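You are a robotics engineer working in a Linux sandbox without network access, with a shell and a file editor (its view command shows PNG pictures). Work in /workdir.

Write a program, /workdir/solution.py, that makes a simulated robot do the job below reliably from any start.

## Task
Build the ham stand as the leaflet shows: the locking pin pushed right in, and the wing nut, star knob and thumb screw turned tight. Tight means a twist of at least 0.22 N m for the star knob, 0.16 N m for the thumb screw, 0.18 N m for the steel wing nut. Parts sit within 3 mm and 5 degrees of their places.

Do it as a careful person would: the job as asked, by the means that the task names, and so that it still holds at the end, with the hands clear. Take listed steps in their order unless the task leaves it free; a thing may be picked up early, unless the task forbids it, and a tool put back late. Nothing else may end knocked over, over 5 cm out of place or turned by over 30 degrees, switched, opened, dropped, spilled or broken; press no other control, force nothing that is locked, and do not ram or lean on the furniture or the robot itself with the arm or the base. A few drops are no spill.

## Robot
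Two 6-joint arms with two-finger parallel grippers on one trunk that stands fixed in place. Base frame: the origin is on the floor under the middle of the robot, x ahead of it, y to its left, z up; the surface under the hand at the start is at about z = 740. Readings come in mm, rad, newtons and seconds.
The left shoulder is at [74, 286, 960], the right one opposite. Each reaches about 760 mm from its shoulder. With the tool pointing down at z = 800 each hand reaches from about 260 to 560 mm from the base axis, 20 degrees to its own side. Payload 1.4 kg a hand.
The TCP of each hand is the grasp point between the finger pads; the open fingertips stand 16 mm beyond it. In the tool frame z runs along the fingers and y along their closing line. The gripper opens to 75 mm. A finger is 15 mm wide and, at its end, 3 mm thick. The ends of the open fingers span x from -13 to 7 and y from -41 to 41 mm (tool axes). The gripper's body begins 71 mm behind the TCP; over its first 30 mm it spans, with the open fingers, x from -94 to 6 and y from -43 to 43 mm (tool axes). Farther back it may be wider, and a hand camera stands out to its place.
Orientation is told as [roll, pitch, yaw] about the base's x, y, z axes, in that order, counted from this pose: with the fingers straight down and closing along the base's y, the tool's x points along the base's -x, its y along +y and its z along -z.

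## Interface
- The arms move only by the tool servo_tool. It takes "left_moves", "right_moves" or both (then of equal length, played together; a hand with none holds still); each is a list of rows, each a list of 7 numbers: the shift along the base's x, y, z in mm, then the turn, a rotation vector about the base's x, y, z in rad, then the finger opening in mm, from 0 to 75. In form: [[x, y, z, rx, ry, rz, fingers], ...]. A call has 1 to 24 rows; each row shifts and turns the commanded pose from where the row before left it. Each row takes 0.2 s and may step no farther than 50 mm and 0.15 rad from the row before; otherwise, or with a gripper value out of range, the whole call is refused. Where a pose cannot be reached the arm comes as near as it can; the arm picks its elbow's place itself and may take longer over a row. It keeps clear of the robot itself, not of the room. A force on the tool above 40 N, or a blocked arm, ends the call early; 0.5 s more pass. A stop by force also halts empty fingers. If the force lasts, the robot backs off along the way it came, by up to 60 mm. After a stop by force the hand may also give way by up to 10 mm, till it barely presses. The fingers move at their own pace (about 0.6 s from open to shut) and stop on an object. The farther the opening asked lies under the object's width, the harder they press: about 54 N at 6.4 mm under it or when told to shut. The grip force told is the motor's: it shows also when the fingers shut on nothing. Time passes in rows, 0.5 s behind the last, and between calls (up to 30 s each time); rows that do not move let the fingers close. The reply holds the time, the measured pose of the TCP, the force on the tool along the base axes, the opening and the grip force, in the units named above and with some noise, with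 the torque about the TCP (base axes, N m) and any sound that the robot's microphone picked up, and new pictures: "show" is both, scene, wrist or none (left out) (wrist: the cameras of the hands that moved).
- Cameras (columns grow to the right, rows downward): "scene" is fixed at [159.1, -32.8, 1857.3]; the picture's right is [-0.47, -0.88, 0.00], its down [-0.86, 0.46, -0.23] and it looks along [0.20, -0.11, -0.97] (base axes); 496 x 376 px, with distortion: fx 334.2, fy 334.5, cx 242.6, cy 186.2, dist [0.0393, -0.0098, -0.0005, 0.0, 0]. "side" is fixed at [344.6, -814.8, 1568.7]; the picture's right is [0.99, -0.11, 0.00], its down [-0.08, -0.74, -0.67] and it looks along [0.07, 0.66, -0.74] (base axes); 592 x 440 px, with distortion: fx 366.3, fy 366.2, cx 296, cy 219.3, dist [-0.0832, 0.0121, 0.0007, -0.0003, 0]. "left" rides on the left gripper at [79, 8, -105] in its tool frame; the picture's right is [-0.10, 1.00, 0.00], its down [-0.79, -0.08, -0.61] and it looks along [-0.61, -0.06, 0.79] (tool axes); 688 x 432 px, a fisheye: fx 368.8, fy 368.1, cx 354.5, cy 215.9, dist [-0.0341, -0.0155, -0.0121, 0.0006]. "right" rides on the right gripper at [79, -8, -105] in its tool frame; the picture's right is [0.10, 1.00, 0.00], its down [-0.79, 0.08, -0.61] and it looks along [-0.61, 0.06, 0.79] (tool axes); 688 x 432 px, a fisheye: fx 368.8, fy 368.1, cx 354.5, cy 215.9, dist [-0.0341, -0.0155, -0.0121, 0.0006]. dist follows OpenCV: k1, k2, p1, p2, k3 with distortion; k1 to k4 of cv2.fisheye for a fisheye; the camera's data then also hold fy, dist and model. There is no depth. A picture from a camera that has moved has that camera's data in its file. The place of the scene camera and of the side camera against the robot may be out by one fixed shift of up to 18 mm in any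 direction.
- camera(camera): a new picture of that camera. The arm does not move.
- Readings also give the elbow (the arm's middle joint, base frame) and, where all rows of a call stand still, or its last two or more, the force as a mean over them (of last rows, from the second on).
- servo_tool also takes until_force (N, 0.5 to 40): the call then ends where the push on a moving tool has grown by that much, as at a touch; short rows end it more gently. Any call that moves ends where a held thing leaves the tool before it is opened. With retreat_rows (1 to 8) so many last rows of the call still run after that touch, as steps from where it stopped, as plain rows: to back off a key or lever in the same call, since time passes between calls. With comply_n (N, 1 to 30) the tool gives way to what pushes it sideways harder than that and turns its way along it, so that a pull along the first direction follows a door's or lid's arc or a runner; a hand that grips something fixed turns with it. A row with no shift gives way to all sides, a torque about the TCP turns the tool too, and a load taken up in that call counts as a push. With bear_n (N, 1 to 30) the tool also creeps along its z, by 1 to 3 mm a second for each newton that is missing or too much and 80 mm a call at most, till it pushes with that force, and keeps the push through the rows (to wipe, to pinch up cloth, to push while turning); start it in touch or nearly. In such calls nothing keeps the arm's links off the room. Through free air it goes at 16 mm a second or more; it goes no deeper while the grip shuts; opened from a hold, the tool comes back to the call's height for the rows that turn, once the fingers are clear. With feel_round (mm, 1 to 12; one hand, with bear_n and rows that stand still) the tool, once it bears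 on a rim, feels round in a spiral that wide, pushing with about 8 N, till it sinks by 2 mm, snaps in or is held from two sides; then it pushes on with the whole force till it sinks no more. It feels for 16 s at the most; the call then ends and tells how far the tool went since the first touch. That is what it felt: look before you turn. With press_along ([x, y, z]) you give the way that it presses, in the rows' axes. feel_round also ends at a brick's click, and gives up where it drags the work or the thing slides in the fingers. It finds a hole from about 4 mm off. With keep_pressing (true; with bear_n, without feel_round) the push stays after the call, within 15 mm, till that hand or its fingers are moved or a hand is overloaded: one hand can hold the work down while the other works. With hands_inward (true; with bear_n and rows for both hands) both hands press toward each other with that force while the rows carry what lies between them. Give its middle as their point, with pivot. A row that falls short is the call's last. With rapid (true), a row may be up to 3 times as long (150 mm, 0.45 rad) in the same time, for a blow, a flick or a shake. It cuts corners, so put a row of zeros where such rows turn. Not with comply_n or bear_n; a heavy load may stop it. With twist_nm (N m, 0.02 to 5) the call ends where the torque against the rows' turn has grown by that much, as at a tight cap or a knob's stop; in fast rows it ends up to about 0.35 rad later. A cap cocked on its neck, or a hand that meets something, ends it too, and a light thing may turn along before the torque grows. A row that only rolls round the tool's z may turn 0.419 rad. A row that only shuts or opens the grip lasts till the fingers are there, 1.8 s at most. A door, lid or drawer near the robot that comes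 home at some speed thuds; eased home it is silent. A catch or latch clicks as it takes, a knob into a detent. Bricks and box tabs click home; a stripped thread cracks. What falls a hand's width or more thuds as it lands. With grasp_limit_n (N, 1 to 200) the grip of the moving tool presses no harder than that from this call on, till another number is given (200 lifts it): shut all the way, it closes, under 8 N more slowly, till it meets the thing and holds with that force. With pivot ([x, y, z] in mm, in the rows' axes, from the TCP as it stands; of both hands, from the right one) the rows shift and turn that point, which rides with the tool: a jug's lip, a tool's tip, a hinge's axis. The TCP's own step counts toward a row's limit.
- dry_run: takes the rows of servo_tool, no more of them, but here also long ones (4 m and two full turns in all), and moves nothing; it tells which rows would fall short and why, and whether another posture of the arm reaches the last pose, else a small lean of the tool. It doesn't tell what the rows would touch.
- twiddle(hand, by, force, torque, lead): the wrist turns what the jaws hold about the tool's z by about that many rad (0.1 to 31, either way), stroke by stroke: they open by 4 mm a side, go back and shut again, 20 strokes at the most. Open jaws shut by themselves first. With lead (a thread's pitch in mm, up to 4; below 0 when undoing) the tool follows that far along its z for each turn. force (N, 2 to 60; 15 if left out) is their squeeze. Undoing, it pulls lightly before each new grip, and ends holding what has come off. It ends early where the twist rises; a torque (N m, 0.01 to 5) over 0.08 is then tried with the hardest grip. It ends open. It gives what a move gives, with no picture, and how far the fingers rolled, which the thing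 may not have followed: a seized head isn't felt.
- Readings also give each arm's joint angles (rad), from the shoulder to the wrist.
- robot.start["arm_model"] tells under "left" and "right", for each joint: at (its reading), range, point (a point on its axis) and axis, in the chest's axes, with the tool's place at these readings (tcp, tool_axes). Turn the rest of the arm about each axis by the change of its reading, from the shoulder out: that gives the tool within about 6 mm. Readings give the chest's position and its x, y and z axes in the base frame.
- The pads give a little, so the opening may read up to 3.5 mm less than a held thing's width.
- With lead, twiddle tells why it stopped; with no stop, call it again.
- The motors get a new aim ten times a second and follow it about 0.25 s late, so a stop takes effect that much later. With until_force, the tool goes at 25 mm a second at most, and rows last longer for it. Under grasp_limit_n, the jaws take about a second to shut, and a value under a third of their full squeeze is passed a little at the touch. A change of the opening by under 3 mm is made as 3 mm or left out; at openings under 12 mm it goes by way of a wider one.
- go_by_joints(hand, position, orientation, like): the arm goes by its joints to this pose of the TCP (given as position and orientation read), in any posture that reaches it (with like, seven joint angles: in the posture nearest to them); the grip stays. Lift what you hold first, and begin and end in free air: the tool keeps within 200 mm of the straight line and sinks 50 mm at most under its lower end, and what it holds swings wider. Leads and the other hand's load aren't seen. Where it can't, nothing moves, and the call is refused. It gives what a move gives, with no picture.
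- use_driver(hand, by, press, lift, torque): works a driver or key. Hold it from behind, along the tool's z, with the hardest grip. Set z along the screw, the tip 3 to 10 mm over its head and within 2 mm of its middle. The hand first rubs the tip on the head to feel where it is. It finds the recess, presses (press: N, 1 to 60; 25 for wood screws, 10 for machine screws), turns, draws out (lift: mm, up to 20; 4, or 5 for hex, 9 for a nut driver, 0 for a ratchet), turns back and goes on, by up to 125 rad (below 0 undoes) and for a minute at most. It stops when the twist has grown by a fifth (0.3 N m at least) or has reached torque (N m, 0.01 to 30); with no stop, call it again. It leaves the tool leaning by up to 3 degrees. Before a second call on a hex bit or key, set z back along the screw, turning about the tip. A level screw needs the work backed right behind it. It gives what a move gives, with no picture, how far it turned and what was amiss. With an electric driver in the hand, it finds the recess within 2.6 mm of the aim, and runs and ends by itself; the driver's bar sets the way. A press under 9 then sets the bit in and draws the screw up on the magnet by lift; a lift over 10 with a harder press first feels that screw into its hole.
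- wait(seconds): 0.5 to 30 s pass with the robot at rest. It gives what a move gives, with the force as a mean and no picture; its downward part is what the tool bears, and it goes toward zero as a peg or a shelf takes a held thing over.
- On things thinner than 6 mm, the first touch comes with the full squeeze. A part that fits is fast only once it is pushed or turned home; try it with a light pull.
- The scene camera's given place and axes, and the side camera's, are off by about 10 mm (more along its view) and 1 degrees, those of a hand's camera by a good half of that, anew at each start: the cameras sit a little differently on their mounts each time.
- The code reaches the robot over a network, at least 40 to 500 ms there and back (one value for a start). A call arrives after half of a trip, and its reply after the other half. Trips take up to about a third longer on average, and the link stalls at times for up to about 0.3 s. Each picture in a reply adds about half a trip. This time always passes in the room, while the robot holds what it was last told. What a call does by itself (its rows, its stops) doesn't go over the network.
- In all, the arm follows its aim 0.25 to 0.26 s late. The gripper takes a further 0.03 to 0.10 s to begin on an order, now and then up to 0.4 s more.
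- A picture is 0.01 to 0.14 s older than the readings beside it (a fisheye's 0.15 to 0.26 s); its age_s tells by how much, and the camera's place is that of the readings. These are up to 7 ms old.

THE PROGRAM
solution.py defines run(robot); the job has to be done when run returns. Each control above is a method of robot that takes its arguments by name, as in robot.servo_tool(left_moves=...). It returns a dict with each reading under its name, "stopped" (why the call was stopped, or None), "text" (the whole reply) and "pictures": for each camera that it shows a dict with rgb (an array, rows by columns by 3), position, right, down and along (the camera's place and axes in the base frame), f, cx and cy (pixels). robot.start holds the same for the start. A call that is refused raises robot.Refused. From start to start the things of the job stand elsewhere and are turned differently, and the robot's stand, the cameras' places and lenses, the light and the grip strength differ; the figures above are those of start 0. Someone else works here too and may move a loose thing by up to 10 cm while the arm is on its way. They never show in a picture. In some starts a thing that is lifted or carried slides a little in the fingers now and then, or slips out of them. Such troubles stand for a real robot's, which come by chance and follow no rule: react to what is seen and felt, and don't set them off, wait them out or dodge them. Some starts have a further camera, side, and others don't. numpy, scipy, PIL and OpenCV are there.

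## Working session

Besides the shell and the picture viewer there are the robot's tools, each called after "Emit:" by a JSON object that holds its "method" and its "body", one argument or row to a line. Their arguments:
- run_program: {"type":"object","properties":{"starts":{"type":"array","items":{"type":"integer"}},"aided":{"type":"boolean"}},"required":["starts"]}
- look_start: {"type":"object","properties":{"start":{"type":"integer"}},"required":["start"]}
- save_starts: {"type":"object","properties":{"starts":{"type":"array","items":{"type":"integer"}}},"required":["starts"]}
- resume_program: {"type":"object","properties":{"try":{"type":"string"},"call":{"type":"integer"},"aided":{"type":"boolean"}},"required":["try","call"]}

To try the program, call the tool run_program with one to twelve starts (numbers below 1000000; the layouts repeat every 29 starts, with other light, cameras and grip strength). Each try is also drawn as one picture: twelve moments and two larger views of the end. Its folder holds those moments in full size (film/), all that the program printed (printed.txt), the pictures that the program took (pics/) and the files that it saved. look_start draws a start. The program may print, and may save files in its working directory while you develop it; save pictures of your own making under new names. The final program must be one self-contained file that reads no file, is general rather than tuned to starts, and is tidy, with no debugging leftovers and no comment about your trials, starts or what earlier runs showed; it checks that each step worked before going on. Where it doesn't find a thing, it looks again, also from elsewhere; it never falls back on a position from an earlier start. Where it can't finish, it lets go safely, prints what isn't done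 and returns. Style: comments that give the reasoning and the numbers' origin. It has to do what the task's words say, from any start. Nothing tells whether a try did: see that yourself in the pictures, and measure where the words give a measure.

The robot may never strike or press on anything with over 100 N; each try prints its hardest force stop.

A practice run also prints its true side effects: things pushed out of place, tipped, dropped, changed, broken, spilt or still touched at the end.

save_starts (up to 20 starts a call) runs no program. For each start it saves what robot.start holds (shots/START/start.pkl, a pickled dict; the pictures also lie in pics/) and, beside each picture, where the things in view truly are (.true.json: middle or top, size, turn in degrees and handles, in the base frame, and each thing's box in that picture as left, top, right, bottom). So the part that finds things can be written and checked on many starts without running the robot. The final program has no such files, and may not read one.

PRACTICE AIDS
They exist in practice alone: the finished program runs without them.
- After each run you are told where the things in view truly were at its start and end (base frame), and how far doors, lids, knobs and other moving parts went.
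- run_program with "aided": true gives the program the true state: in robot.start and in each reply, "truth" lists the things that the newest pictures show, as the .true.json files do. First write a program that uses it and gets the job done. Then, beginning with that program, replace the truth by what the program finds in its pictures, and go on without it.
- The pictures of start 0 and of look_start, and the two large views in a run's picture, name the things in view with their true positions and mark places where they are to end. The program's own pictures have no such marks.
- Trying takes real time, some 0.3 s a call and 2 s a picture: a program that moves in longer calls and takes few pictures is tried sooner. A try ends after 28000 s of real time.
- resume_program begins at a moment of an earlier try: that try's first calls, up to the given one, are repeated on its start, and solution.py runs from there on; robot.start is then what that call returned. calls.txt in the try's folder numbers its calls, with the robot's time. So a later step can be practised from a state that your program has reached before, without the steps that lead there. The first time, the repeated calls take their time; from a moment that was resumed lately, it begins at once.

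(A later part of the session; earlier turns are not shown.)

```bash
cd /workdir && cat src/e_arm.py src/f_bench.py
```

```text
# ------------------------------------------------------------------ the arms
# Link lengths and joint ranges are those of robot.start["arm_model"]. The
# third of the seven joint readings never moves and is left out.

LOWER = np.array([-2.583, -1.535, 0.035, -1.535, 0.035, -2.059])
UPPER = np.array([3.019, 2.059, 3.054, 1.535, 3.106, 2.059])
TOOL_DOWN = np.diag([-1.0, 1.0, -1.0])
UPPER_ARM, FOREARM, FOREARM_BEND = 264.0, np.hypot(245, 60), np.arctan2(60, 245)
WRIST_DROP, WRIST_IN_TOOL = 74.0, np.array([-44, 0, -166.3])
OPEN = 75.0


def about_axis(axis, angle):
    return Rotation.from_rotvec(np.reshape(angle, (-1, 1)) * axis).as_matrix().reshape(*np.shape(angle), 3, 3)


def forward(side, joints):
    """Tool poses, and the shoulder, elbow, two wrist points and wrist motor, for any stack of joint angles."""
    q1, q2, q3, q4, q5, q6 = np.moveaxis(joints, -1, 0)
    yaw, fore, hand = -side * q1, q2 + q3 - np.pi / 2 - FOREARM_BEND, q2 + q3 + q4 - np.pi
    out = np.cumsum([20 + 0 * q1, UPPER_ARM * np.sin(q2), FOREARM * np.cos(fore),
                     -WRIST_DROP * np.sin(hand), 72 * np.cos(hand)], axis=0)
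    up = np.cumsum([960 + 0 * q1, UPPER_ARM * np.cos(q2), -FOREARM * np.sin(fore),
                    -WRIST_DROP * np.cos(hand), -72 * np.sin(hand)], axis=0)
    points = np.moveaxis(np.stack([60 + out * np.cos(yaw), 300 * side + out * np.sin(yaw), up], axis=-1), 0, -2)
    tools = np.zeros((*np.shape(q1), 4, 4))
    tools[..., :3, :3] = (about_axis(Z, yaw) @ about_axis(Y, hand) @ about_axis(X, side * (q5 - np.pi / 2))
                          @ about_axis(Z, side * q6) @ TOOL_DOWN)
    tools[..., :3, 3] = points[..., 3, :] - tools[..., :3, :3] @ WRIST_IN_TOOL
    tools[..., 3, 3] = 1
    return tools, points


def inverse(side, tools):
    """Joint angles for any stack of tool poses, and their room to the nearest limit (below 0: out of reach)."""
    wrist = tools[..., :3, 3] + tools[..., :3, :3] @ WRIST_IN_TOOL - (60, 300 * side, 960)
    yaw = np.arctan2(wrist[..., 1], wrist[..., 0])
    cos, sin = np.cos(yaw)[..., None], np.sin(yaw)[..., None]
    x, y, z = np.moveaxis(tools[..., :3, :3] @ TOOL_DOWN, -2, 0)
    x, y = cos * x + sin * y, cos * y - sin * x
    hand = np.arctan2(x[..., 2], z[..., 2])
    out = np.hypot(wrist[..., 0], wrist[..., 1]) - 20 + WRIST_DROP * np.sin(hand)
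    up = wrist[..., 2] + WRIST_DROP * np.cos(hand)
    fold = (out ** 2 + up ** 2 - UPPER_ARM ** 2 - FOREARM ** 2) / (2 * UPPER_ARM * FOREARM)
    elbow = np.arccos(fold.clip(-1, 1))
    q2 = np.arctan2(out, up) - np.arctan2(FOREARM * np.sin(elbow), UPPER_ARM + FOREARM * np.cos(elbow))
    q3 = elbow + FOREARM_BEND
    joints = np.stack([-side * yaw, q2, q3, wrap(hand + np.pi - q2 - q3),
                       np.pi / 2 - side * np.arcsin(y[..., 2].clip(-1, 1)),
                       side * np.arctan2(y[..., 0], y[..., 1])], axis=-1)
    # A nearly straight elbow, a wrist folded by 80 degrees and a wrist over the shoulder count as limits too.
    return joints, np.min([np.minimum(joints - LOWER, UPPER - joints).min(axis=-1), 2 * (0.95 - fold),
                           1.4 - abs(joints[..., 4] - np.pi / 2), wrist[..., 0] / 200 - 0.1], axis=0)


def jacobian(side, joints):
    """The tool's twist in its own axes for a turn of each joint."""
    tools = forward(side, joints + np.vstack([np.zeros(6), 1e-5 * np.eye(6)]))[0]
    change = inv(tools[0]) @ tools[1:] / 1e-5
    return np.vstack([change[:, :3, 3].T, change[:, 2, 1], change[:, 0, 2], change[:, 1, 0]])


def gravity(side, joints):
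    """Torque of the arm's weight on each joint in N m, from rough link masses."""
    tools, points = forward(side, joints + np.vstack([np.zeros(6), 1e-5 * np.eye(6)]))
    energy = points[..., 2] @ [0, 1.25, 0.7, 0.6, 0] + 0.7 * apply(tools, [(-40, 0, -90)])[:, 0, 2]
    return -9.81e-3 * (energy[1:] - energy[0]) / 1e-5


def tool_pose(place, yaw=0.0, pitch=0.0):
    """The fingers point down, then lean forward by pitch; then all turns about the vertical."""
    return pose(place, rot(yaw * Z) @ rot(-pitch * Y) @ TOOL_DOWN)


class Friction:
    """How far each motor trails its command: an offset that drifts, and friction either way.

    A small Kalman filter per joint learns the offset and the friction's scale.
    """

    # From slow test moves, in rad: the lag at no load and per N m, and its scatter from move to move.
    IDLE = np.array([6.5, 4, 4, 11, 11, 11]) / 1000
    PER_LOAD = np.array([0, 2.3, 2.8, 6, 12, 0]) / 1000
    SCATTER = np.array([2, 1.8, 2.8, 3.3, 2.2, 2]) / 1000

    def __init__(self, side):
        self.side = side
        self.state, self.doubt = np.tile([0.0, 1.0], (6, 1)), np.tile(np.diag([0.005, 0.2]) ** 2, (6, 1, 1))

    @property
    def offset(self):
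        return self.state[:, 0]

    def slopes(self, motors, way):
        return np.column_stack([np.ones(6), way * (self.IDLE + self.PER_LOAD * abs(gravity(self.side, motors)))])

    def lag(self, motors, way=np.zeros(6)):
        """How far the command must lead motors that go this way (-1, 1; 0 leaves them at ease)."""
        return (self.slopes(motors, way) * self.state).sum(axis=1)

    def blur(self, amount):
        self.doubt += (self.SCATTER[:, None, None] * np.diag([1, 0]) + np.diag([0, 0.005])) ** 2 * amount

    def learn(self, motors, way, lag):
        slopes = self.slopes(motors, way)
        spread = np.einsum("jab,jb->ja", self.doubt, slopes)
        gain = spread * (abs(way) / ((slopes * spread).sum(axis=1) + self.SCATTER ** 2))[:, None]
        self.state += gain * (lag - self.lag(motors, way)).clip(-0.03, 0.03)[:, None]
        self.doubt -= gain[:, :, None] * spread[:, None]


class Arm:
    """One arm, steered by the true angles of its links.

    A link stands off its motor by a zero error, by the gear's play and by
    sag; these are learnt from pictures. A motor stands off its command by
    friction; that is learnt from the readings.
    """

    # Half the play in rad, from slow test moves.
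    PLAY = np.array([3.1, 1.5, 0.5, 2.2, 5.2, 8.5]) / 1000
    # N m per rad, from pressing on the table.
    STIFFNESS = np.array([80, 80, 80, 10, 10, 10])
    # What the model leaves unexplained; it changes as a joint moves.
    WOBBLE = np.array([1.5, 1.5, 2, 3, 4, 4]) / 1000

    def __init__(self, robot, belief, name):
        self.robot, self.belief, self.name = robot, belief, name
        self.side = side = 1 if name == "left" else -1
        self.errors = np.concatenate([np.zeros(6), self.PLAY, np.zeros(12)])
        self.slot = belief.join(self, np.concatenate([
            [0.03] * 6, 0.4 * self.PLAY + 0.0005, [1e-6, 0.001, 0.002, 0.01, 0.01, 1e-6], self.WOBBLE]))
        # The camera's place as told; its true mount is off by some mm, most along its view.
        along = unit(np.array([-0.6094, -0.0599 * side, 0.7906]))
        down = unit(np.cross(along, [-0.0978 * side, 0.9952, 0]))
        self.told_mount = pose((79, 7.85 * side, -104.85), np.column_stack([np.cross(down, along), down, along]))
        self.camera = Frame(belief, self, self.told_mount, [3.5, 3.5, 7, 0.008, 0.008, 0.008])
        self.slack = np.zeros(6)        # where each link is within its play, -1 to 1
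        self.friction = Friction(side)
        self.held, self.grip, self.order = None, None, OPEN
        self.motors = self.read_motors(robot.start)
        self.read(robot.start)
        self.anchor()

    # -- where it is

    def read_motors(self, reply):
        axes = Rotation.from_euler("xyz", reply[self.name + "_orientation"]).as_matrix() @ TOOL_DOWN
        by_pose = inverse(self.side, pose(reply[self.name + "_position"], axes))[0]
        # Both kinds of reading carry some 0.5 mrad of noise.
        return (by_pose + np.delete(reply[self.name + "_joint angles"], 2)) / 2

    def read(self, reply):
        self.opening = reply[self.name + "_opening"]
        self.force, self.torque = np.array(reply[self.name + "_ft_force"]), np.array(reply[self.name + "_torque"])
        self.track(self.read_motors(reply))

    def track(self, motors):
        """Takes up a move of the motors: the play first, then the links follow."""
        step, self.motors = motors - self.motors, motors
        self.slack = (self.slack - step / self.errors[6:12].clip(0.0005)).clip(-1, 1)
        keep = np.exp(-abs(step) / 0.4 - np.minimum(abs(step) / 0.03, 0.2))
        self.shake(keep, np.sqrt(1 - keep ** 2))

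    def shake(self, keep=0, spread=1):
        """Keeps a share of the wobble and adds some that is new."""
        self.belief.fade(slice(self.slot.stop - 6, self.slot.stop), keep, np.diag((spread * self.WOBBLE) ** 2))
        self.errors[-6:] *= keep

    def features(self, motors, slack):
        return np.hstack([np.eye(6), np.diag(slack), np.diag(gravity(self.side, motors)), np.eye(6)])

    @property
    def joints(self):
        return self.motors + self.features(self.motors, self.slack) @ self.errors

    @property
    def pose(self):
        return forward(self.side, self.joints)[0]

    @property
    def load(self):
        return self.held and (self.held.kind, self.held.local)

    def slopes(self):
        out = np.zeros((6, len(self.belief.covariance)))
        out[:, self.slot] = jacobian(self.side, self.joints) @ self.features(self.motors, self.slack)
        return out

    def correct(self, step):
        self.errors += step

    def solve(self, tools):
        """Link angles for tool poses, and the room that they leave the motors."""
        joints, room = inverse(self.side, tools)
        motors = joints - self.errors[:6]
        return joints, np.minimum(room, np.minimum(motors - LOWER, UPPER - motors).min(axis=-1))

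    # -- moving it

    def anchor(self):
        """Rows only add to the command, which is unknown at the start and after a stop. A move by joints sets it outright."""
        self.command, tool = self.motors, forward(self.side, self.motors)[0]
        angles = Rotation.from_matrix(tool[:3, :3] @ TOOL_DOWN).as_euler("xyz")
        try:
            self.read(self.robot.go_by_joints(hand=self.name, position=tool[:3, 3].tolist(), orientation=angles.tolist(),
                                              like=np.insert(self.motors, 2, 0).tolist()))
        except self.robot.Refused:
            note('anchor refused')
            self.friction.blur(50)

    def recover(self):
        """Over thousands of rows the command drifts from what they add up to, and that is learnt as an offset. This clears both."""
        note('recover', self.name, self.friction.offset.round(3))
        self.anchor()
        self.friction.offset[:] = 0
        self.friction.blur(5)

    def send(self, commands, opening=None, **options):
        """Plays motor commands, a row each unless the step is too long. Returns why it stopped, if it did."""
        self.order = self.order if opening is None else opening
        steps = [self.command]
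        for command in commands:
            command = command.clip(LOWER + 0.003, UPPER - 0.003)
            distance, angle = apart(*forward(self.side, np.array([steps[-1], command]))[0])
            count = int(max(distance / 42, angle / 0.125, abs(command - steps[-1]).max() / 0.125)) + 1
            steps += list(np.linspace(steps[-1], command, count + 1)[1:])
        for first in range(0, len(steps) - 1, 24):
            part = np.array(steps[first:first + 25])
            tools = forward(self.side, part)[0]
            rows = [[*(b[:3, 3] - a[:3, 3]), *rotvec(b[:3, :3] @ a[:3, :3].T), self.order]
                    for a, b in zip(tools, tools[1:])]
            reply = self.robot.servo_tool(**{self.name + "_moves": np.array(rows).tolist()}, **options)
            stopped = reply["stopped"] or next((name for name in reply if "out of reach" in name), None)
            if not stopped:
                for command in part[1:-1]:  # the way the motors took decides where the play lies
                    low, high = (command - self.lag(command, way) for way in (1, -1))
                    if ((self.motors < low - 0.02) | (self.motors > high + 0.02)).any():
                        self.track(self.motors.clip(low - 0.02, high + 0.02))
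            self.read(reply)
            self.command, self.reply = part[-1], reply
            if stopped:
                self.read(self.robot.wait(seconds=0.5))
                self.anchor()
            self.feel()
            if stopped:
                return stopped
        return None

    def feel(self):
        """The fingers tell whether what they held is still there."""
        thing = self.held
        if thing and not self.grip.holds(min(self.opening, self.grip.width)):
            if self.opening < 0.5:
                self.held = None
                thing.lose()
                raise Trouble(f"the {thing.kind.name} has slipped out of the hand")
            self.grip = Grasp(self.grip.tool, self.opening, self.grip.depth, self.grip.opening - self.opening)
            raise Trouble(f"the {thing.kind.name} has shifted in the hand")

    def sag(self, motors):
        """How far the command must lead the motors to carry what the hand holds."""
        if not self.held:
            return 0
        tools = forward(self.side, motors + np.vstack([np.zeros(6), 1e-5 * np.eye(6)]))[0]
        heights = apply(tools, [apply(self.held.local, self.held.model.middle)])[:, 0, 2] / 1000
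        return self.held.kind.weight * (heights[1:] - heights[0]) / 1e-5 / self.STIFFNESS

    def lag(self, motors, way=np.zeros(6)):
        return self.friction.lag(motors, way) + self.sag(motors)

    def commands(self, path):
        """Motor commands that take the links through these angles, and the way each motor goes last."""
        out, way, here = [], np.zeros(6), self.joints
        motors, slack = self.motors, self.slack
        for joints in path:
            moving = abs(joints - here) > 0.0003
            turn = np.where(moving, np.sign(joints - here), way)
            slack = np.where(moving, -turn, slack)
            if (turn != way).any() and not out:  # take up the friction first, so that all joints start together
                out.append(motors + self.lag(motors, turn))
            way, here = turn, np.where(moving, joints, here)
            motors = np.where(moving, joints - self.features(motors, slack) @ self.errors, motors)
            motors = np.where(moving, joints - self.features(motors, slack) @ self.errors, motors)
            out.append(motors + self.lag(motors, way))
        return out, way, motors

    def levers(self, point):
        """How a point of the tool moves, along the base's axes, for a turn of each joint."""
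        return self.pose[:3, :3] @ (adjoint(pose(-np.asarray(point, float))) @ jacobian(self.side, self.joints))[:3]

    def strain(self, force, point=(0, 0, 16)):
        """How far the command must lead the motors for a point of the tool to press with a force."""
        return force @ self.levers(point) / 1000 / self.STIFFNESS

    def follow(self, path, opening=None, free=True, lead=0.0, **options):
< truncated lines 299-371 >
...imum(4 * shares, 8 * (1 - shares)))
        circles = about_axis(way, 20 * shares + np.random.uniform(0, 2 * np.pi)) @ unit(np.cross(way, (1, 2, 3))) * radii[:, None]
        lead = self.strain(way, point)
        turns = circles @ self.nimble(point) + np.outer(np.minimum(6 * shares, 1), lead * press / (way @ self.levers(point) @ lead))
        path = self.through([between(start, goal, share) for share in shares])
        self.follow(path + turns[:len(path)], free=False)

    def look(self):
        self.relax(rows=2, show="wrist")  # the picture is up to 0.26 s older than the readings
        return View(self.reply["pictures"][self.name])


# ------------------------------------------------------------------ the bench

# Balls along an arm: shares of the five points that forward() gives, and radii.
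LINK_SHARES = np.array([[1 - s, s, 0, 0, 0] for s in (0, 0.25, 0.5, 0.75)]
                       + [[0, 1 - s, s, 0, 0] for s in np.linspace(0, 1, 6)] + [[0, 0, 0, 1, 0], [0, 0, 0, 0, 1]])
LINK_RADII = np.array([45, 38, 38, 38, 45, 45, 45, 42, 40, 40, 42, 44])


class Bench:
    """Both arms and the things on the table: seeing them, and moving among them."""

    def __init__(self, robot):
        self.belief, self.things = Belief(), {}
        self.table = Frame(self.belief, None, np.eye(4), np.zeros(6))
        # Until the table is surveyed the hands stay above its tallest part and near the robot.
        self.floor, self.top = TABLE + 190, Solid(box((150, 900), (-700, 520), (0, 2000)))
        self.left, self.right = self.arms = [Arm(robot, self.belief, name) for name in ("left", "right")]
        self.rng = np.random.default_rng(0)
        for arm in self.arms:
            self.find_mount(arm, View(robot.start["pictures"][arm.name]))

    def other(self, arm):
        return self.right if arm is self.left else self.left

    def add(self, kind):
        if kind not in self.things:
            self.things[kind] = Thing(self.table, kind)
        return self.things[kind]

    def others(self, *kinds):
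        """The things whose places are known, but for some."""
        return [thing for thing in self.things.values() if not thing.lost and thing.kind not in kinds]

    # -- seeing

    def find_mount(self, arm, view):
        """The fingers in the picture tell how the camera sits on the hand."""
        seen = inv(arm.camera.local)
        slopes = -adjoint(arm.camera.local) @ arm.camera.slopes_in(arm)
        prior = self.belief.predict(slopes) + np.diag([0.3, 0.1, 0.3, 0.002, 0.002, 0.002]) ** 2
        fit = Fit(view, fingers(round(arm.opening, 1)), seen, prior, [(PALM, seen, 2)])
        if fit.support > 0.5:
            self.belief.learn(slopes, prior, fit.twist, fit.covariance)
        return fit

    def screens(self, arm, things):
        """What may hide some things from a hand's camera."""
        back = inv(arm.camera.pose)
        out = [(model, back @ hand.pose, margin) for hand, margin in ((arm, 0.8), (self.other(arm), 4))
               for model in (fingers(round(2 * hand.opening) / 2), PALM)]
        return out + [(other.model, back @ other.pose, -0.3) for other in self.others() if other not in things]

    def fit(self, arm, view, thing, screens=None, turn=np.eye(4)):
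        """Fits a thing together with what sits on it at a known place."""
        riders = [other for other in self.things.values() if other.parent is thing and other.doubt < 1.5]
        model = Group([(thing.model, np.eye(4))] + [(rider.model, rider.local) for rider in riders])
        seen = inv(arm.camera.pose) @ thing.pose @ turn
        slopes = adjoint(inv(turn)) @ thing.slopes_in(arm.camera)
        # No fit is better than the model and the lens: some 0.1 mm, and of the distance
        # 0.2 %, or as much as 0.3 mm are of the thing's size.
        middle = apply(seen, thing.model.middle)
        sight = seen[:3, :3].T @ middle
        floor = np.diag([0.1] * 3 + [0.1 / thing.model.radius] * 3) ** 2
        floor[:3, :3] += max(0.002, 0.3 / thing.model.radius) ** 2 * np.outer(sight, sight)
        carry = adjoint(pose(thing.model.middle))
        prior = self.belief.predict(slopes) + carry @ floor @ carry.T
        fit = Fit(view, model, seen, prior, screens or self.screens(arm, [thing, *riders]))
        fit.slopes, fit.prior = slopes, prior
        return fit

    def observe(self, arm, view, thing, least=None, screens=None, wary=False):
        """Corrects the belief by a thing's edges in a new picture; tells whether they were there.

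        If wary, a middling fit is tried again as though the thing had been nudged and the arm were farther off.
        """
        fit = self.fit(arm, view, thing, screens)
        if wary and fit.count > 8 and (fit.support < 0.6 or fit.surprise > 15):
            before = self.belief.covariance.copy()
            arm.shake(1, 1.5)
            thing.nudge()
            wide = self.fit(arm, view, thing, screens)
            if wide.evidence > fit.evidence + 2 + 0.02 * fit.count:
                fit = wide
            else:
                self.belief.covariance = before
        # A steel part shows a third of its edges or more, a wooden one half; a wrong pose finds about half as many.
        least = least or (0.36 if thing.kind.colour == "wood" else 0.26)
        found = fit.count > 8 and fit.support > least and fit.surprise < 40
        thing.unseen = 0 if found else thing.unseen + (fit.count > 30)  # pictures in a row that should have shown it
        if found:
            self.belief.learn(fit.slopes, fit.prior, fit.twist, fit.covariance)
        return found

    def scan(self, arm, view, wanted):
        """Observes the stand as far as it is built, which steadies the view, and then the wanted things."""
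        parents, found = [thing.parent for thing in self.things.values()], {}
        stand = [thing for thing in self.things.values() if thing.kind is BOARD or thing in parents]
        for thing in sorted({*stand, *wanted}, key=lambda thing: (thing not in stand, -thing.model.radius)):
            found[thing] = self.observe(arm, view, thing, wary=thing in wanted)
        return all(found[thing] for thing in wanted)

    # -- keeping clear

    def clearance(self, arm, joints, opening, ignore=(), load=None, others=None):
        """The least gap in mm between the arm and anything else, for a stack of joint angles.

        load is (kind, pose in the tool) of a thing in the hand; others are the other arm's angles, if not its present ones.
        """
        tools, points = forward(arm.side, joints)
        balls = hand_balls(round(opening))
        if load:
            balls = np.vstack([balls, np.pad(apply(load[1], load[0].skin), ((0, 0), (0, 1)))])
        links = LINK_SHARES @ points
        centres = np.concatenate([apply(tools, balls[:, :3]), links[:, 4:]], axis=1)
        radii = np.r_[balls[:, 3], LINK_RADII[4:] + 8]
        x, y, z = np.moveaxis(centres, -1, 0)
        # The controller keeps the hand off the robot's stand, going by the motors' angles. Dry runs
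        # show what it avoids: the slab under the shoulders, the arms' feet and the pole.
        palm = apply(forward(arm.side, joints - arm.errors[:6])[0] - tools, [(0, 0, -90)])
        u, v, w = np.moveaxis(centres + palm, -1, 0)
        wall = self.top.planes[self.top.planes[:, 1].argmax()]
        gaps = np.min([z - self.floor, -(centres @ wall[:3] + wall[3]),  # the table, and the wall on its left
                       np.maximum(u - 169, w - 862), np.maximum(np.hypot(u - 60, abs(v) - 300) - 68, w - 1000),
                       np.maximum(u - 40, abs(v) - 90)], axis=0)
        obstacles = [(thing.model, thing.pose) for thing in self.things.values() if thing not in ignore and thing is not arm.held]
        other = self.other(arm)
        if other not in ignore:
            tool, points = forward(other.side, other.joints if others is None else others)
            obstacles.append((hand_body(round(other.opening) if others is None else 60), tool))
            spans = cdist(centres.reshape(-1, 3), LINK_SHARES @ points) - LINK_RADII - 10
            gaps = np.minimum(gaps, spans.min(axis=1).reshape(gaps.shape))
        low, high = centres.min(axis=(0, 1)) - 70, centres.max(axis=(0, 1)) + 70
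        exact = np.full(len(tools), np.inf)
        for model, where in obstacles:
            middle = apply(where, model.middle)
            if (middle > low - model.radius).all() and (middle < high + model.radius).all():
                near = (x - middle[0]) ** 2 + (y - middle[1]) ** 2 + (z - middle[2]) ** 2 < (model.radius + 30 + radii) ** 2
                if near.any():
                    gap = model.gap(apply(inv(where), centres[near]))
                    gaps[near] = np.minimum(gaps[near], gap)
                    # An edge can slip between the balls, so close calls are checked against the fingers' faces.
                    for k in np.unique(np.nonzero(near)[0][gap < 7]):
                        if (gaps[k] > radii).all():
                            edges = apply(inv(tools[k]) @ where, model.points)
                            edges = edges[(abs(edges - (-30, 0, -18)) < (45, opening / 2 + 30, 42)).all(axis=1)]
                            exact[k] = fingers(round(opening)).distance(edges).min(initial=exact[k])
        # The hand must also miss its own arm, up to the middle of the forearm.
        some = np.flatnonzero(radii[:len(balls)] > 18).tolist() + list(range(0, len(balls), 12))
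        own = np.linalg.norm(centres[:, some, None] - links[:, None, :8], axis=-1) - radii[some, None] - LINK_RADII[:8]
        return np.min([(gaps - radii).min(axis=1), exact - 1, own.min(axis=(1, 2)) + 10], axis=0)

    def back_off(self, arm):
        """Takes a hand 40 mm away from what it touches: back along its fingers if that is free and in reach, else aslant or up."""
        side, _, back = -arm.pose[:3, :3].T
        ways = [back] + [back * np.cos(a) + side * np.sin(a) for a in np.array([30, -30, 60, -60, 90, -90]) * DEG] + [back + Z, Z]
        best = -np.inf, []
        for way in ways:
            path = arm.line(shifted(arm.pose, 40 * unit(way)), 5)
            if len(path):
                gaps = self.clearance(arm, path, arm.opening, load=arm.load)
                best = max(best, (gaps.clip(max=2).sum() + 2 * min(gaps[-1], 12) + len(path), path), key=lambda entry: entry[0])
                if len(path) > 7 and gaps[-1] > 8 and gaps.min() > min(gaps[0], 0) - 1:
                    break
        arm.friction.blur(5)
        arm.follow(best[1], free=False)

    def route(self, arm, goal, opening, room):
        """Corners of a path in joint space that keeps 20 mm off, as far as its ends allow."""
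        start, load = arm.joints, arm.load
        ends = self.clearance(arm, np.array([start, goal]), opening, load=load)
        if ends[1] < room:
            raise Trouble(f"the {arm.name} arm has no room where it is to go")
        lever = np.array([450, 450, 400, 250, 180, 100])

        def length(a, b):
            return np.linalg.norm((a - b) * lever, axis=-1)

        def free(a, b):
            joints = np.linspace(a, b, int(length(a, b) / 15) + 2)[1:]
            wanted = np.minimum(margin, np.minimum(ends[0] + margin / 130 * length(joints, start),
                                                   ends[1] + margin / 130 * length(joints, goal)) - 1.5)
            return all((self.clearance(arm, joints[k::3], opening, load=load) >= wanted[k::3]).all()
                       for k in range(min(3, len(joints))))

        trees, margin = [[[start]], [[goal]]], 20  # each node is the path from its root
        path = [start, goal] if free(start, goal) else None
        for attempt in range(400):
            if path:
                break
            margin = np.interp(attempt, (60, 250), (20, 6))
            if attempt % 2:  # ways out of a narrow end lead mostly upward
                tree = trees[attempt // 2 % 2]
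                tool = forward(arm.side, tree[self.rng.integers(len(tree))][-1])[0]
                aim = arm.solve(shifted(tool, self.rng.normal(50 * Z, 30)) @ pose(turn=self.rng.normal(0, 0.12, 3)))[0]
            else:            # and so do ways round: shoulder back, elbow open
                aim = start + self.rng.uniform(-0.1, 1.1) * (goal - start)
                aim += min(0.3 + attempt / 40, 2) * self.rng.normal([0, -0.25, -0.05, 0, 0, 0], 0.25)
                aim[1:4] -= 0 if attempt % 4 else (0.05, 0.15, -0.1)
            again, room = arm.solve(forward(arm.side, aim)[0])
            if room < 0.04 or abs(again - aim).max() > 1e-6:
                continue
            joined = []
            for tree in trees:
                for branch in sorted(tree, key=lambda nodes: length(nodes[-1], aim))[:2]:
                    if free(branch[-1], aim):
                        tree.append(branch + [aim])
                        joined.append(tree[-1])
                        break
            if len(joined) == 2:
                path = joined[0] + joined[1][-2::-1]
        if not path:
            raise Trouble(f"the {arm.name} arm finds no free way")
        for k in range(len(path) - 2, 0, -1):
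            if free(path[k - 1], path[k + 1]):
                del path[k]
        return path

    def travel(self, arm, goal, opening=None, room=-2):
        """Goes by a free way to link angles, if these leave it so many mm of room."""
        def loose():  # nothing touches the fingers or stands between them
            openings = np.linspace(arm.opening, arm.opening if opening is None else opening, 4).round()
            return min(self.clearance(arm, arm.joints[None], width, load=arm.load)[0] for width in set(openings)) > 0

        for _ in range(3):
            if not loose():
                note('back off', self.clearance(arm, arm.joints[None], arm.opening, load=arm.load))
                self.back_off(arm)
            if opening is not None and opening < arm.opening - 3 and loose() and self.clearance(arm, goal[None], arm.opening)[0] < 10:
                arm.clasp(opening)
            corners = self.route(arm, goal, max(arm.opening, opening or 0), room)
            path = []
            for a, b in zip(corners, corners[1:]):
                # Short first and last steps keep the arm from swinging wide.
                count = int(abs(b - a).max() / 0.08) + 3
                shares = np.linspace(0, 1, count + 1)[1:]
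                path += list(a + (b - a) * (0.15 * shares + 0.85 * shares ** 2 * (3 - 2 * shares))[:, None])
            stopped = arm.follow(path, opening if loose() else None)
            arrived = not stopped and abs(arm.joints - goal).max() < 0.06
            if not arrived or (abs(arm.friction.offset).max() > 0.025 and not arm.held):
                arm.recover()
            if arrived:
                if opening not in (None, arm.order):
                    arm.clasp(opening)
                return
        raise Trouble(f"the {arm.name} arm is stopped on its way")
```

```bash
cd /workdir && sed -n 295,380p src/e_arm.py
```

```text
        """How far the command must lead the motors for a point of the tool to press with a force."""
        return force @ self.levers(point) / 1000 / self.STIFFNESS

    def follow(self, path, opening=None, free=True, lead=0.0, **options):
        """Moves along link angles. In free air the lag that remains is friction, and is learnt."""
        if not len(path):
            return "out of reach"
        start = self.motors
        commands, way, _ = self.commands(path)
        commands = [command + lead for command in commands]
        stopped = self.send(commands + commands[-1:], opening, **options)
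        self.friction.blur(0.15 + 8 * norm(self.motors - start))
        if free and not stopped:
            crept = np.sign(self.motors - start) * (abs(self.motors - start) > 0.004)
            self.friction.learn(self.motors, np.where(way == 0, crept, way), self.command - self.motors - self.sag(self.motors))
        return stopped

    def relax(self, opening=None, rows=1, **options):
        """Sets the command where the motors are, so that they neither press nor creep."""
        return self.send([self.motors + self.lag(self.motors)] * rows, opening, **options)

    def clasp(self, opening, **options):
        """Works the fingers with the arm at rest."""
        self.send([self.command] * 2, opening, **options)

    def through(self, tools):
        """Link angles through some tool poses, as far as these are in reach."""
        joints, room = self.solve(np.array(tools))
        return joints[np.minimum.accumulate(room > min(-0.01, self.solve(self.pose)[1] - 0.01))]

    def line(self, goal, step=8.0):
        """Link angles along the straight line to a tool pose."""
        start = self.pose
        distance, angle = apart(start, goal)
        count = int(max(distance / step, angle * 150 / step)) + 1
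        return self.through([between(start, goal, k / count) for k in range(1, count + 1)])

    def settle(self, goal, within=0.7, point=(0, 0, 0), loose=None):
        """Brings a point of the tool within so many mm of its place at a pose near by; along loose it may miss thrice that.

        Each joint that moves stops a little at random, so only as few of them move as it takes.
        """
        weights = np.diag([1, 1, 1, 35, 35, 35.0])
        if loose is not None:
            loose = goal[:3, :3].T @ loose
            weights[:3, :3] -= 2 / 3 * np.outer(loose, loose)
        weights = weights @ adjoint(pose(-np.asarray(point, float)))
        subsets = np.array(list(itertools.product((0, 1), repeat=6))[1:])
        for _ in range(8):
            miss = weights @ to_twist(inv(self.pose) @ goal)
            if norm(miss) < within:
                break
            slopes = weights @ jacobian(self.side, self.joints)
            steps = np.linalg.pinv(slopes * subsets[:, None]) @ miss
            scatter = (slopes ** 2).sum(axis=0) * Friction.SCATTER ** 2
            left = ((steps @ slopes.T - miss) ** 2).sum(axis=1) + subsets @ scatter
            path = np.linspace(self.joints, self.joints + steps[left.argmin()], int(norm(miss) / 8) + 2)[1:]
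            if left.min() > 0.75 * miss @ miss or self.follow(path):
                break

    def nimble(self, point):
        """The joint turns that shift a point of the tool by a mm, as far as that goes without shoulder and elbow.

        Going to and fro under their load, these two would sink.
        """
        share = np.array([0.5, 0, 0, 1, 1, 1])
        slopes = self.levers(point) * share
        return np.linalg.solve(slopes @ slopes.T + 40 ** 2 * np.eye(3), slopes) * share

    def wiggle(self, goal, way, radius, point, press=0.0):
        """Goes slowly to a pose while a point of the tool circles about the way, so that what meets a rim slips into its hole.

        The point bears along the way as if told to go press mm farther. A goal that much deeper
        would not do: the wrist gives most, and as it swings back the point would skid off.
        """
        start, shares = self.pose, np.linspace(0, 1, 23)[1:]
        radii = radius * np.minimum(1, np.minimum(4 * shares, 8 * (1 - shares)))
        circles = about_axis(way, 20 * shares + np.random.uniform(0, 2 * np.pi)) @ unit(np.cross(way, (1, 2, 3))) * radii[:, None]
        lead = self.strain(way, point)
        turns = circles @ self.nimble(point) + np.outer(np.minimum(6 * shares, 1), lead * press / (way @ self.levers(point) @ lead))
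        path = self.through([between(start, goal, share) for share in shares])
        self.follow(path + turns[:len(path)], free=False)

    def look(self):
        self.relax(rows=2, show="wrist")  # the picture is up to 0.26 s older than the readings
        return View(self.reply["pictures"][self.name])
```

```bash
cd /workdir && cat src/h_plans.py src/i_hands.py src/l_job.py
```

```text
# ------------------------------------------------------------------ choosing grasps

BACK = pose((0, 0, -40))  # the open hand comes and goes along its fingers, from this far
LIFT = 45 * Z             # enough to draw the ring and the screw out of the holder


class Grasp:
    """The tool's pose in a part's frame, the width that it holds and how far it opens to take it."""

    def __init__(self, tool, width, depth, play, skew=0.0, cost=0.0):
        self.tool, self.width, self.depth, self.skew, self.cost = tool, width, depth, skew, cost
        self.opening = min(round(width + play + 45 * skew), OPEN)

    def holds(self, opening):
        """Whether shut fingers stand this far apart on the part. Their pads give a little."""
        return max(self.width - 5, 0.4) < opening < self.width + 2.5 + 30 * self.skew

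    def spares(self, other):
        """Whether this hand can come and go while another holds the same part."""
        balls = hand_balls(self.opening)
        balls = np.vstack([balls, balls + (0, 0, -20, 0)])
        return (hand_body(other.opening).gap(apply(inv(other.tool) @ self.tool, balls[:, :3])) - balls[:, 3]).min() > 6


@functools.lru_cache(maxsize=None)
def grasps(kind, skew=0.0):
    """All ways to hold a part. Skewed ones only serve to fetch a part that lies badly."""
    out = []
    for middle, axis, width in kind.pinches:
        across = unit(np.cross(axis, np.cross(X if abs(axis[2]) > 0.7 else Z, axis)))
        turns = [rot(skew * rot(axis * angle * DEG) @ across) for angle in range(0, 360, 45)]
        # The pads grip near their tips: the part lies 5 to 12 mm beyond the TCP.
        depths = [(5, 16, 0), (9, 16, 0.15), (12, 16 if width > 10 else 8, 0.6)]
        for turn, (depth, play, cost), sign, angle in itertools.product(
                turns if skew else turns[:1], depths, (1, -1), np.arange(0, 360, 7.5)):
            along = rot(axis * angle * DEG) @ across
            axes = turn @ np.column_stack([np.cross(sign * axis, along), sign * axis, along])
            grasp = Grasp(pose(middle - depth * axes[:, 2], axes), width, depth, play, skew,
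                          cost + norm(middle - kind.model.middle) / 50 + 4 * skew)
            wide = hand_balls(grasp.opening)
            balls = np.vstack([wide, wide + (0, 0, -20, 0), wide if skew else hand_balls(round(width + 4))])
            if (kind.model.gap(apply(grasp.tool, balls[:, :3])) - balls[:, 3]).min() > 0:
                out.append(grasp)
    return out


@functools.lru_cache(maxsize=None)
def pokes():
    """All ways to set the shut fingertips on the end of the pin's head. The straighter, the stiffer the arm."""
    out = []
    for axes in Rotation.random(3000, 0).as_matrix():
        tool = pose((0, -25.7, 0) - axes @ (2, 0, 16), axes)
        points = apply(tool, hand_balls(0)[:, :3])
        beyond = points[(abs(points[:, [0, 2]]) < 11).all(axis=1), 1].max() + 25.7
        if axes[2, 2] < 0 and beyond < 6:
            out.append(Grasp(shifted(tool, -beyond * Y), 0, 16, 0, cost=2 * (1 - axes[1, 2])))
    return out


class Planner:
    """Weighs grasps by how well the arms reach them and how free the hand stays."""

    def __init__(self, bench):
        self.bench, self.rng, self.tried = bench, bench.rng, []

    def wear(self, thing, arm, holds):
        """A grasp that has been tried before, and its neighbours, cost more, so that a new attempt differs."""
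        tools, costs = np.array([grasp.tool for grasp in holds]), np.zeros(len(holds))
        for old in (grasp.tool for what, hand, grasp in self.tried if (what, hand) == (thing, arm)):
            costs += np.exp(-(((tools - old)[:, :3] * (2, 2, 2, 0.07)) ** 2).sum(axis=(1, 2)))
        return costs + [grasp.cost for grasp in holds]

    def costs(self, arm, thing, tools, openings, shift):
        """The cost of holding a thing at each tool pose, of moving it by shift and of coming or leaving empty.

        openings has two columns: the fingers open, and shut on the thing.
        """
        joints, room = arm.solve(np.array([tools, tools @ BACK, shifted(tools, shift)]))
        room = room.min(axis=0)
        gaps, ignore = np.where(room > 0.04, np.inf, 0), (thing, self.bench.other(arm))
        for stage, shut in ((0, 0), (1, 0), (2, 1), (0, 1)):
            for opening in np.unique(openings[:, shut]):
                index = np.flatnonzero((openings[:, shut] == opening) & (gaps > 0.9))
                if len(index):
                    gaps[index] = np.minimum(gaps[index], self.bench.clearance(arm, joints[stage, index], opening, ignore))
        return np.where(gaps > 0.9, 0.1 / room.clip(0.04) + 1.5 / gaps.clip(0.9), np.inf)

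    def table(self, arm, thing, holds, poses, shift, allowed=True):
        """Costs for each pose of the thing (rows) and each of some grasps (columns)."""
        tools, openings = np.array([grasp.tool for grasp in holds]), np.array([(grasp.opening, grasp.width) for grasp in holds])
        out = np.full((len(poses), len(holds)), np.inf)
        rows, columns = np.nonzero(np.broadcast_to(allowed, out.shape))
        for first in range(0, len(rows), 3000):
            i, j = rows[first:first + 3000], columns[first:first + 3000]
            out[i, j] = self.costs(arm, thing, np.array(poses)[i] @ tools[j], openings[j], shift)
        return out

    def spots(self, thing, ways=None):
        """Free places on the near half of the table, in random order, for all safe ways of lying or for these."""
        bench, kind, ways = self.bench, thing.kind, ways or thing.kind.stands
        for _ in range(20000):
            rest = ways[self.rng.integers(len(ways))]
            place = self.rng.uniform((200, -480, 0), (500, 450, 0))
            where = yawed(self.rng.uniform(0, 2 * np.pi), place) @ shifted(rest, -apply(rest, kind.model.middle) * (1, 1, 0))
            skin = apply(where, kind.skin)
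            if bench.top.distance(skin).max() < -40 and all(
                    other.model.distance(apply(inv(other.pose), skin)).min() > 25
                    for other in bench.things.values() if other is not thing):
                yield where

    def pickings(self, thing):
        """Grasps with the least skew that gets hold of a thing where it lies, and each able arm's costs of them."""
        for skew in np.array([0, 12, 24, 36]) * DEG:
            holds = grasps(thing.kind, skew) if skew else grasps(thing.kind)
            costs = {arm: self.table(arm, thing, holds, [thing.pose], LIFT)[0] for arm in self.bench.arms}
            costs = {arm: row + self.wear(thing, arm, holds) for arm, row in costs.items() if row.min() < np.inf}
            if costs:
                break
        return holds, costs

    def draw(self, costs):
        """A random index, the likelier the cheaper."""
        return np.argmin(costs - self.rng.gumbel(size=len(costs)) * 0.7)

    def meeting(self, thing, giver, given, taken):
        """The cost and the thing's pose of a hand-over between two grasps."""
        bench, taker = self.bench, self.bench.other(giver)
        poses = np.tile(np.eye(4), (400, 1, 1))
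        poses[:, :3, :3] = Rotation.random(400, self.rng).as_matrix()
        poses[:, :3, 3] = self.rng.uniform((300, -120, 860), (500, 120, 1050), (400, 3))
        ends = [(giver, given), (taker, taken)]
        room = np.min([arm.solve(poses @ grasp.tool @ back)[1] for arm, grasp in ends for back in (np.eye(4), BACK)], axis=0)
        for k in np.argsort(-room)[:4]:
            if room[k] > 0.15:
                joints = {arm: arm.solve(poses[k] @ grasp.tool @ np.array([np.eye(4), BACK]))[0] for arm, grasp in ends}
                if all(bench.clearance(arm, joints[arm], grasp.opening, (thing, bench.other(arm)), (thing.kind, inv(grasp.tool))).min() > 25
                       and bench.clearance(arm, joints[arm], grasp.opening, (thing,), others=joints[bench.other(arm)][0]).min() > 3
                       for arm, grasp in ends):
                    return 0.2 / room[k], poses[k]
        return np.inf, None

    def choose(self, thing, ends):
        """The next leg toward a goal, where ends holds each arm's cost of each grasp there.

        Gives the hand and the grasp to take the thing with, the pose to bring it to
        if that grasp does not do for the goal, and the other hand's grasp if it takes over there.
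        """
        arms, holds, (firsts, starts) = self.bench.arms, grasps(thing.kind), self.pickings(thing)
        ends = {arm: ends[arm] + self.wear(thing, arm, holds) for arm in arms}
        least, legs, skew = min(costs.min() for costs in ends.values()), [(np.inf,)], firsts[0].skew
        ends = {arm: costs - least for arm, costs in ends.items()}
        askew = all(stand[2, :3] @ thing.pose[2, :3] < 0.99 for stand in thing.kind.stands)
        for arm in () if skew else starts:
            total = starts[arm] + ends[arm] - self.wear(thing, arm, holds)
            legs.append((total.min(), arm, holds[total.argmin()], None, None))
        for count, spot in enumerate(itertools.islice(self.spots(thing), 300 if starts else 0)):
            # A second grip costs 3; the longer the search, the less it asks.
            if min(leg[0] for leg in legs) < 3.5 + count / 25:
                break
            for arm, costs in starts.items():
                taker = self.bench.other(arm)
                for _ in range(30 if not skew and ends[taker].min() < np.inf else 0):
                    i, j = self.draw(costs), self.draw(ends[taker])
                    if holds[i].spares(holds[j]) and holds[j].spares(holds[i]):
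                        cost, where = self.meeting(thing, arm, holds[i], holds[j])
                        legs.append((3.5 + (costs[i] + cost + ends[taker][j]) / 2, arm, holds[i], where, holds[j]))
                        break
                if skew and spot[2, :3] @ thing.pose[2, :3] < 0.99 and not askew:
                    continue  # a skewed grip is too loose to turn the part over
                total = costs + self.table(arm, thing, firsts, [spot], LIFT, costs < np.inf)[0]
                if total.min() < np.inf:
                    rest = min((ends[hand] + self.table(hand, thing, holds, [spot], LIFT, ends[hand] < np.inf)[0]).min()
                               for hand in arms)
                    # If no grip leads on from there, the part is at least brought within good reach.
                    rest = min(rest, 22 + norm(spot[:2, 3] - (330, 0)) / 100)
                    legs.append((3 + (total.min() + rest) / 2, arm, firsts[total.argmin()], spot, None))
        best = min(legs, key=lambda leg: leg[0])
        if best[0] == np.inf:
            raise Trouble(f"no hand can take the {thing.kind.name}")
        note('leg', thing.kind.name, round(best[0], 1), best[1].name, 'w', best[2].width, 'skew', round(best[2].skew, 2), 'direct' if best[3] is None else 'handover' if best[4] else 'spot')
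        return best[1:]


# ------------------------------------------------------------------ taking and putting

class Hands:
    """Takes, carries and sets down parts, looking before each step."""

    def __init__(self, finder):
        self.finder, self.bench = finder, finder.bench
        self.planner = Planner(self.bench)

    def go(self, arm, tool, opening=None):
        joints, room = arm.solve(tool)
        if room < 0.01:
            raise Trouble(f"the {arm.name} arm does not reach")
        self.bench.travel(arm, joints, opening)

    def watch(self, arm, *things):
        """Looks at what the hand holds and at some more things; tells whether these were in their places."""
        view = arm.look()
        if arm.held:
            self.check_grip(arm, view)
        return self.bench.scan(arm, view, things)

    def check_grip(self, arm, view):
        """A held part may have slid or swung between the pads."""
        arm.held.nudge(0.2)
        self.bench.observe(arm, view, arm.held, wary=True)

    def close_on(self, arm, thing, grasp, stages=((16, 2), (0, 1))):
        """Comes in by stages, each a look and then a move to so far short, within so many mm."""
        if not self.bench.other(arm).held:
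            self.finder.park(self.bench.other(arm))
        self.planner.tried.append((thing, arm, grasp))
        self.go(arm, thing.pose @ grasp.tool @ BACK, grasp.opening)
        for back, within in stages:
            # Steel on steel shows badly, but a part on its host is where the host is.
            if not self.watch(arm, thing) and (not isinstance(thing.parent, Thing) or thing.parent.unseen):
                raise Trouble(f"the {thing.kind.name} is not where it was")
            arm.settle(thing.pose @ grasp.tool @ pose(-back * Z), within, grasp.depth * Z)
        arm.clasp(0)
        arm.grip = grasp
        if not grasp.holds(arm.opening):
            raise Trouble(f"the grip on the {thing.kind.name} is {arm.opening} mm wide")

    def take(self, arm, thing, grasp):
        self.close_on(arm, thing, grasp)
        # The pads centre the part and square it to themselves.
        sigma = np.array([1, 0.3, 1, 0.02, 0.04, 0.02]) + grasp.skew * np.array([3, 3, 3, 0.5, 0.5, 0.5])
        thing.put(arm, arm.pose @ inv(grasp.tool), sigma, arm.pose @ pose(grasp.depth * Z))
        arm.held = thing
        arm.friction.blur(8)
        giver = self.bench.other(arm)
        if giver.held is thing:
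            arm.relax()
            self.let_go(giver)
            self.finder.park(giver)
        else:
            arm.follow(arm.line(shifted(arm.pose, LIFT), 6))
        self.watch(arm)

    def let_go(self, arm):
        """Opens the hand at ease and draws it back."""
        arm.held = None
        arm.relax()
        arm.clasp(arm.grip.opening)
        self.bench.back_off(arm)

    def set_down(self, arm, spot):
        thing, table = arm.held, self.bench.table
        local = inv(table.pose) @ spot

        def tool(height):
            return shifted(table.pose @ local, height * Z) @ inv(thing.local)
        self.go(arm, tool(LIFT[2]))
        self.watch(arm)
        arm.settle(tool(8), 1.5)
        arm.follow(arm.line(tool(-3), 2), free=False)
        thing.lay(table.pose @ local, 3, 4 / thing.model.radius)
        self.let_go(arm)
        self.watch(arm, thing)

    def put_away(self, arm):
        """Lays what a hand holds on any free spot: as it lies safely, or else as the grip allows."""
        thing = arm.held
        anyhow = [on_table(thing.model, pose(turn=turn)) for turn in Rotation.random(200, self.bench.rng).as_matrix()]
        for ways in (None, anyhow):
            spots = np.array(list(itertools.islice(self.planner.spots(thing, ways), 1000)))
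            costs = self.planner.costs(arm, thing, spots @ inv(thing.local), np.tile((arm.grip.opening, arm.opening), (len(spots), 1)), LIFT)
            if costs.min() < np.inf:
                self.set_down(arm, spots[costs.argmin()])
                return thing.lose() if ways else None
        raise Trouble(f"there is no place to put down the {thing.kind.name}")

    def bring_near(self, thing):
        """Lays a thing where it is easy to take."""
        self.finder.locate(thing)
        holds, costs = self.planner.pickings(thing)
        if costs:
            arm = min(costs, key=lambda arm: costs[arm].min())
            self.take(arm, thing, holds[costs[arm].argmin()])
            self.put_away(arm)

    def fetch(self, thing, ends):
        """Gets a thing into a hand with a grasp that does for its goal; gives that hand."""
        for _ in range(5):
            arm, grasp, where, taken = self.planner.choose(thing, ends)
            self.take(arm, thing, grasp)
            if where is None:
                return arm
            if taken:
                self.go(arm, where @ inv(thing.local))
                self.watch(arm)
                self.take(self.bench.other(arm), thing, taken)
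                return self.bench.other(arm)
            self.set_down(arm, where)
        raise Trouble(f"the {thing.kind.name} does not get into a good grip")


# ------------------------------------------------------------------ the job

# In the leaflet's order.
STEPS = [(Fitting, Joint(REST, BOARD, (-150, 0, 24), 18, tip=(82, 0, 0))),
         (Screwing, Joint(NUT, BOARD, (-68, 0, 27), 15, thread=6, tight=0.18)),
         (Fitting, Joint(POST, BOARD, (150, 0, 24), 40)),
         (Pinning, Joint(PIN, BOARD, (150, -34.8, 44.5), 60.3, -Y, tip=(0, 60.3, 0), leave=37)),
         (Fitting, Joint(ARM, POST, (0, 0, 150), 19.5, hover=45)),
         (Screwing, Joint(KNOB, POST, (0, 0, 170), 15, thread=7.5, tight=0.22)),
         (Fitting, Joint(RING, ARM, (-80, 0, 20), 18, tip=(0, 0, -18))),
         (Screwing, Joint(SCREW, RING, (0, 0, 48), 38, thread=7.5, tight=0.16))]


class Job:
    TRIES = 7

    def __init__(self, robot):
        self.bench = Bench(robot)
        self.finder = Finder(self.bench)
        self.hands, self.done = Hands(self.finder), 0
        self.steps = {joint.kind: way(self.hands, joint) for way, joint in STEPS}

    def clear(self):
        """Empties both hands, without dropping anything, and takes them away."""
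        for arm in sorted(self.bench.arms, key=lambda arm: bool(arm.held)):
            if arm.held:
                self.steps[arm.held.kind].withdraw(arm)
                self.hands.put_away(arm)
            elif arm.order == 0 and arm.opening > 0.5 and arm.grip:
                self.hands.let_go(arm)
            self.finder.park(arm)

    def persist(self, action):
        """Tries an action till it works. Whatever went wrong may also have moved the stand or lifted the ring out."""
        for attempt in range(self.TRIES):
            try:
                if attempt:
                    self.clear()
                    if not self.bench.things[BOARD].lost:
                        self.finder.locate(self.bench.things[BOARD])
                    if STEPS[self.done % len(STEPS)][1].host is RING:
                        self.steps[RING].attempt()
                return action()
            except (Trouble, ValueError, self.bench.left.robot.Refused) as error:
                troubled(error)
                print(f"A step has failed: {error}.")
        raise Trouble(f"{self.TRIES} attempts in a row have failed")

    def prepare(self):
        """Brings near what would be hard to reach behind the stand by the time it is needed."""
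        def effort(thing):
            holds, costs = self.hands.planner.pickings(thing)
            return min((row.min() + 10 * holds[0].skew for row in costs.values()), default=np.inf)

        steps = list(self.steps.values())
        for index, step in enumerate(steps):
            if not step.thing.lost:
                with contextlib.ExitStack() as stand:
                    for earlier in steps[:index]:
                        stand.enter_context(earlier.thing.suppose(earlier.host, earlier.joint.seat))
                    later = effort(step.thing)
                note('prepare', step.thing.kind.name, round(later, 1))
                if later > 3 and later > effort(step.thing) + 1.5:
                    self.hands.bring_near(step.thing)

    def survey(self):
        self.persist(lambda: self.finder.survey(self.finder.calibrate()))
        self.persist(self.prepare)

    def build(self):
        for step in list(self.steps.values())[self.done:]:
            mark(step, 'begin')
            self.persist(step.attempt)
            self.done += 1
        self.persist(self.steps[RING].attempt)  # it only stands in its hole, and the screw's strokes have pulled at it

    def leave(self):
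        for _ in range(3):
            with contextlib.suppress(Trouble):
                return self.clear()


def run(robot):
    job = Job(robot)
    try:
        job.survey()
        job.build()
    except Trouble as trouble:
        undone = [joint.kind.name for _, joint in STEPS[job.done:]] or [RING.name]
        print(f"Giving up: {trouble}. Not in place: {', '.join(undone)}.")
    finally:
        job.leave()
```

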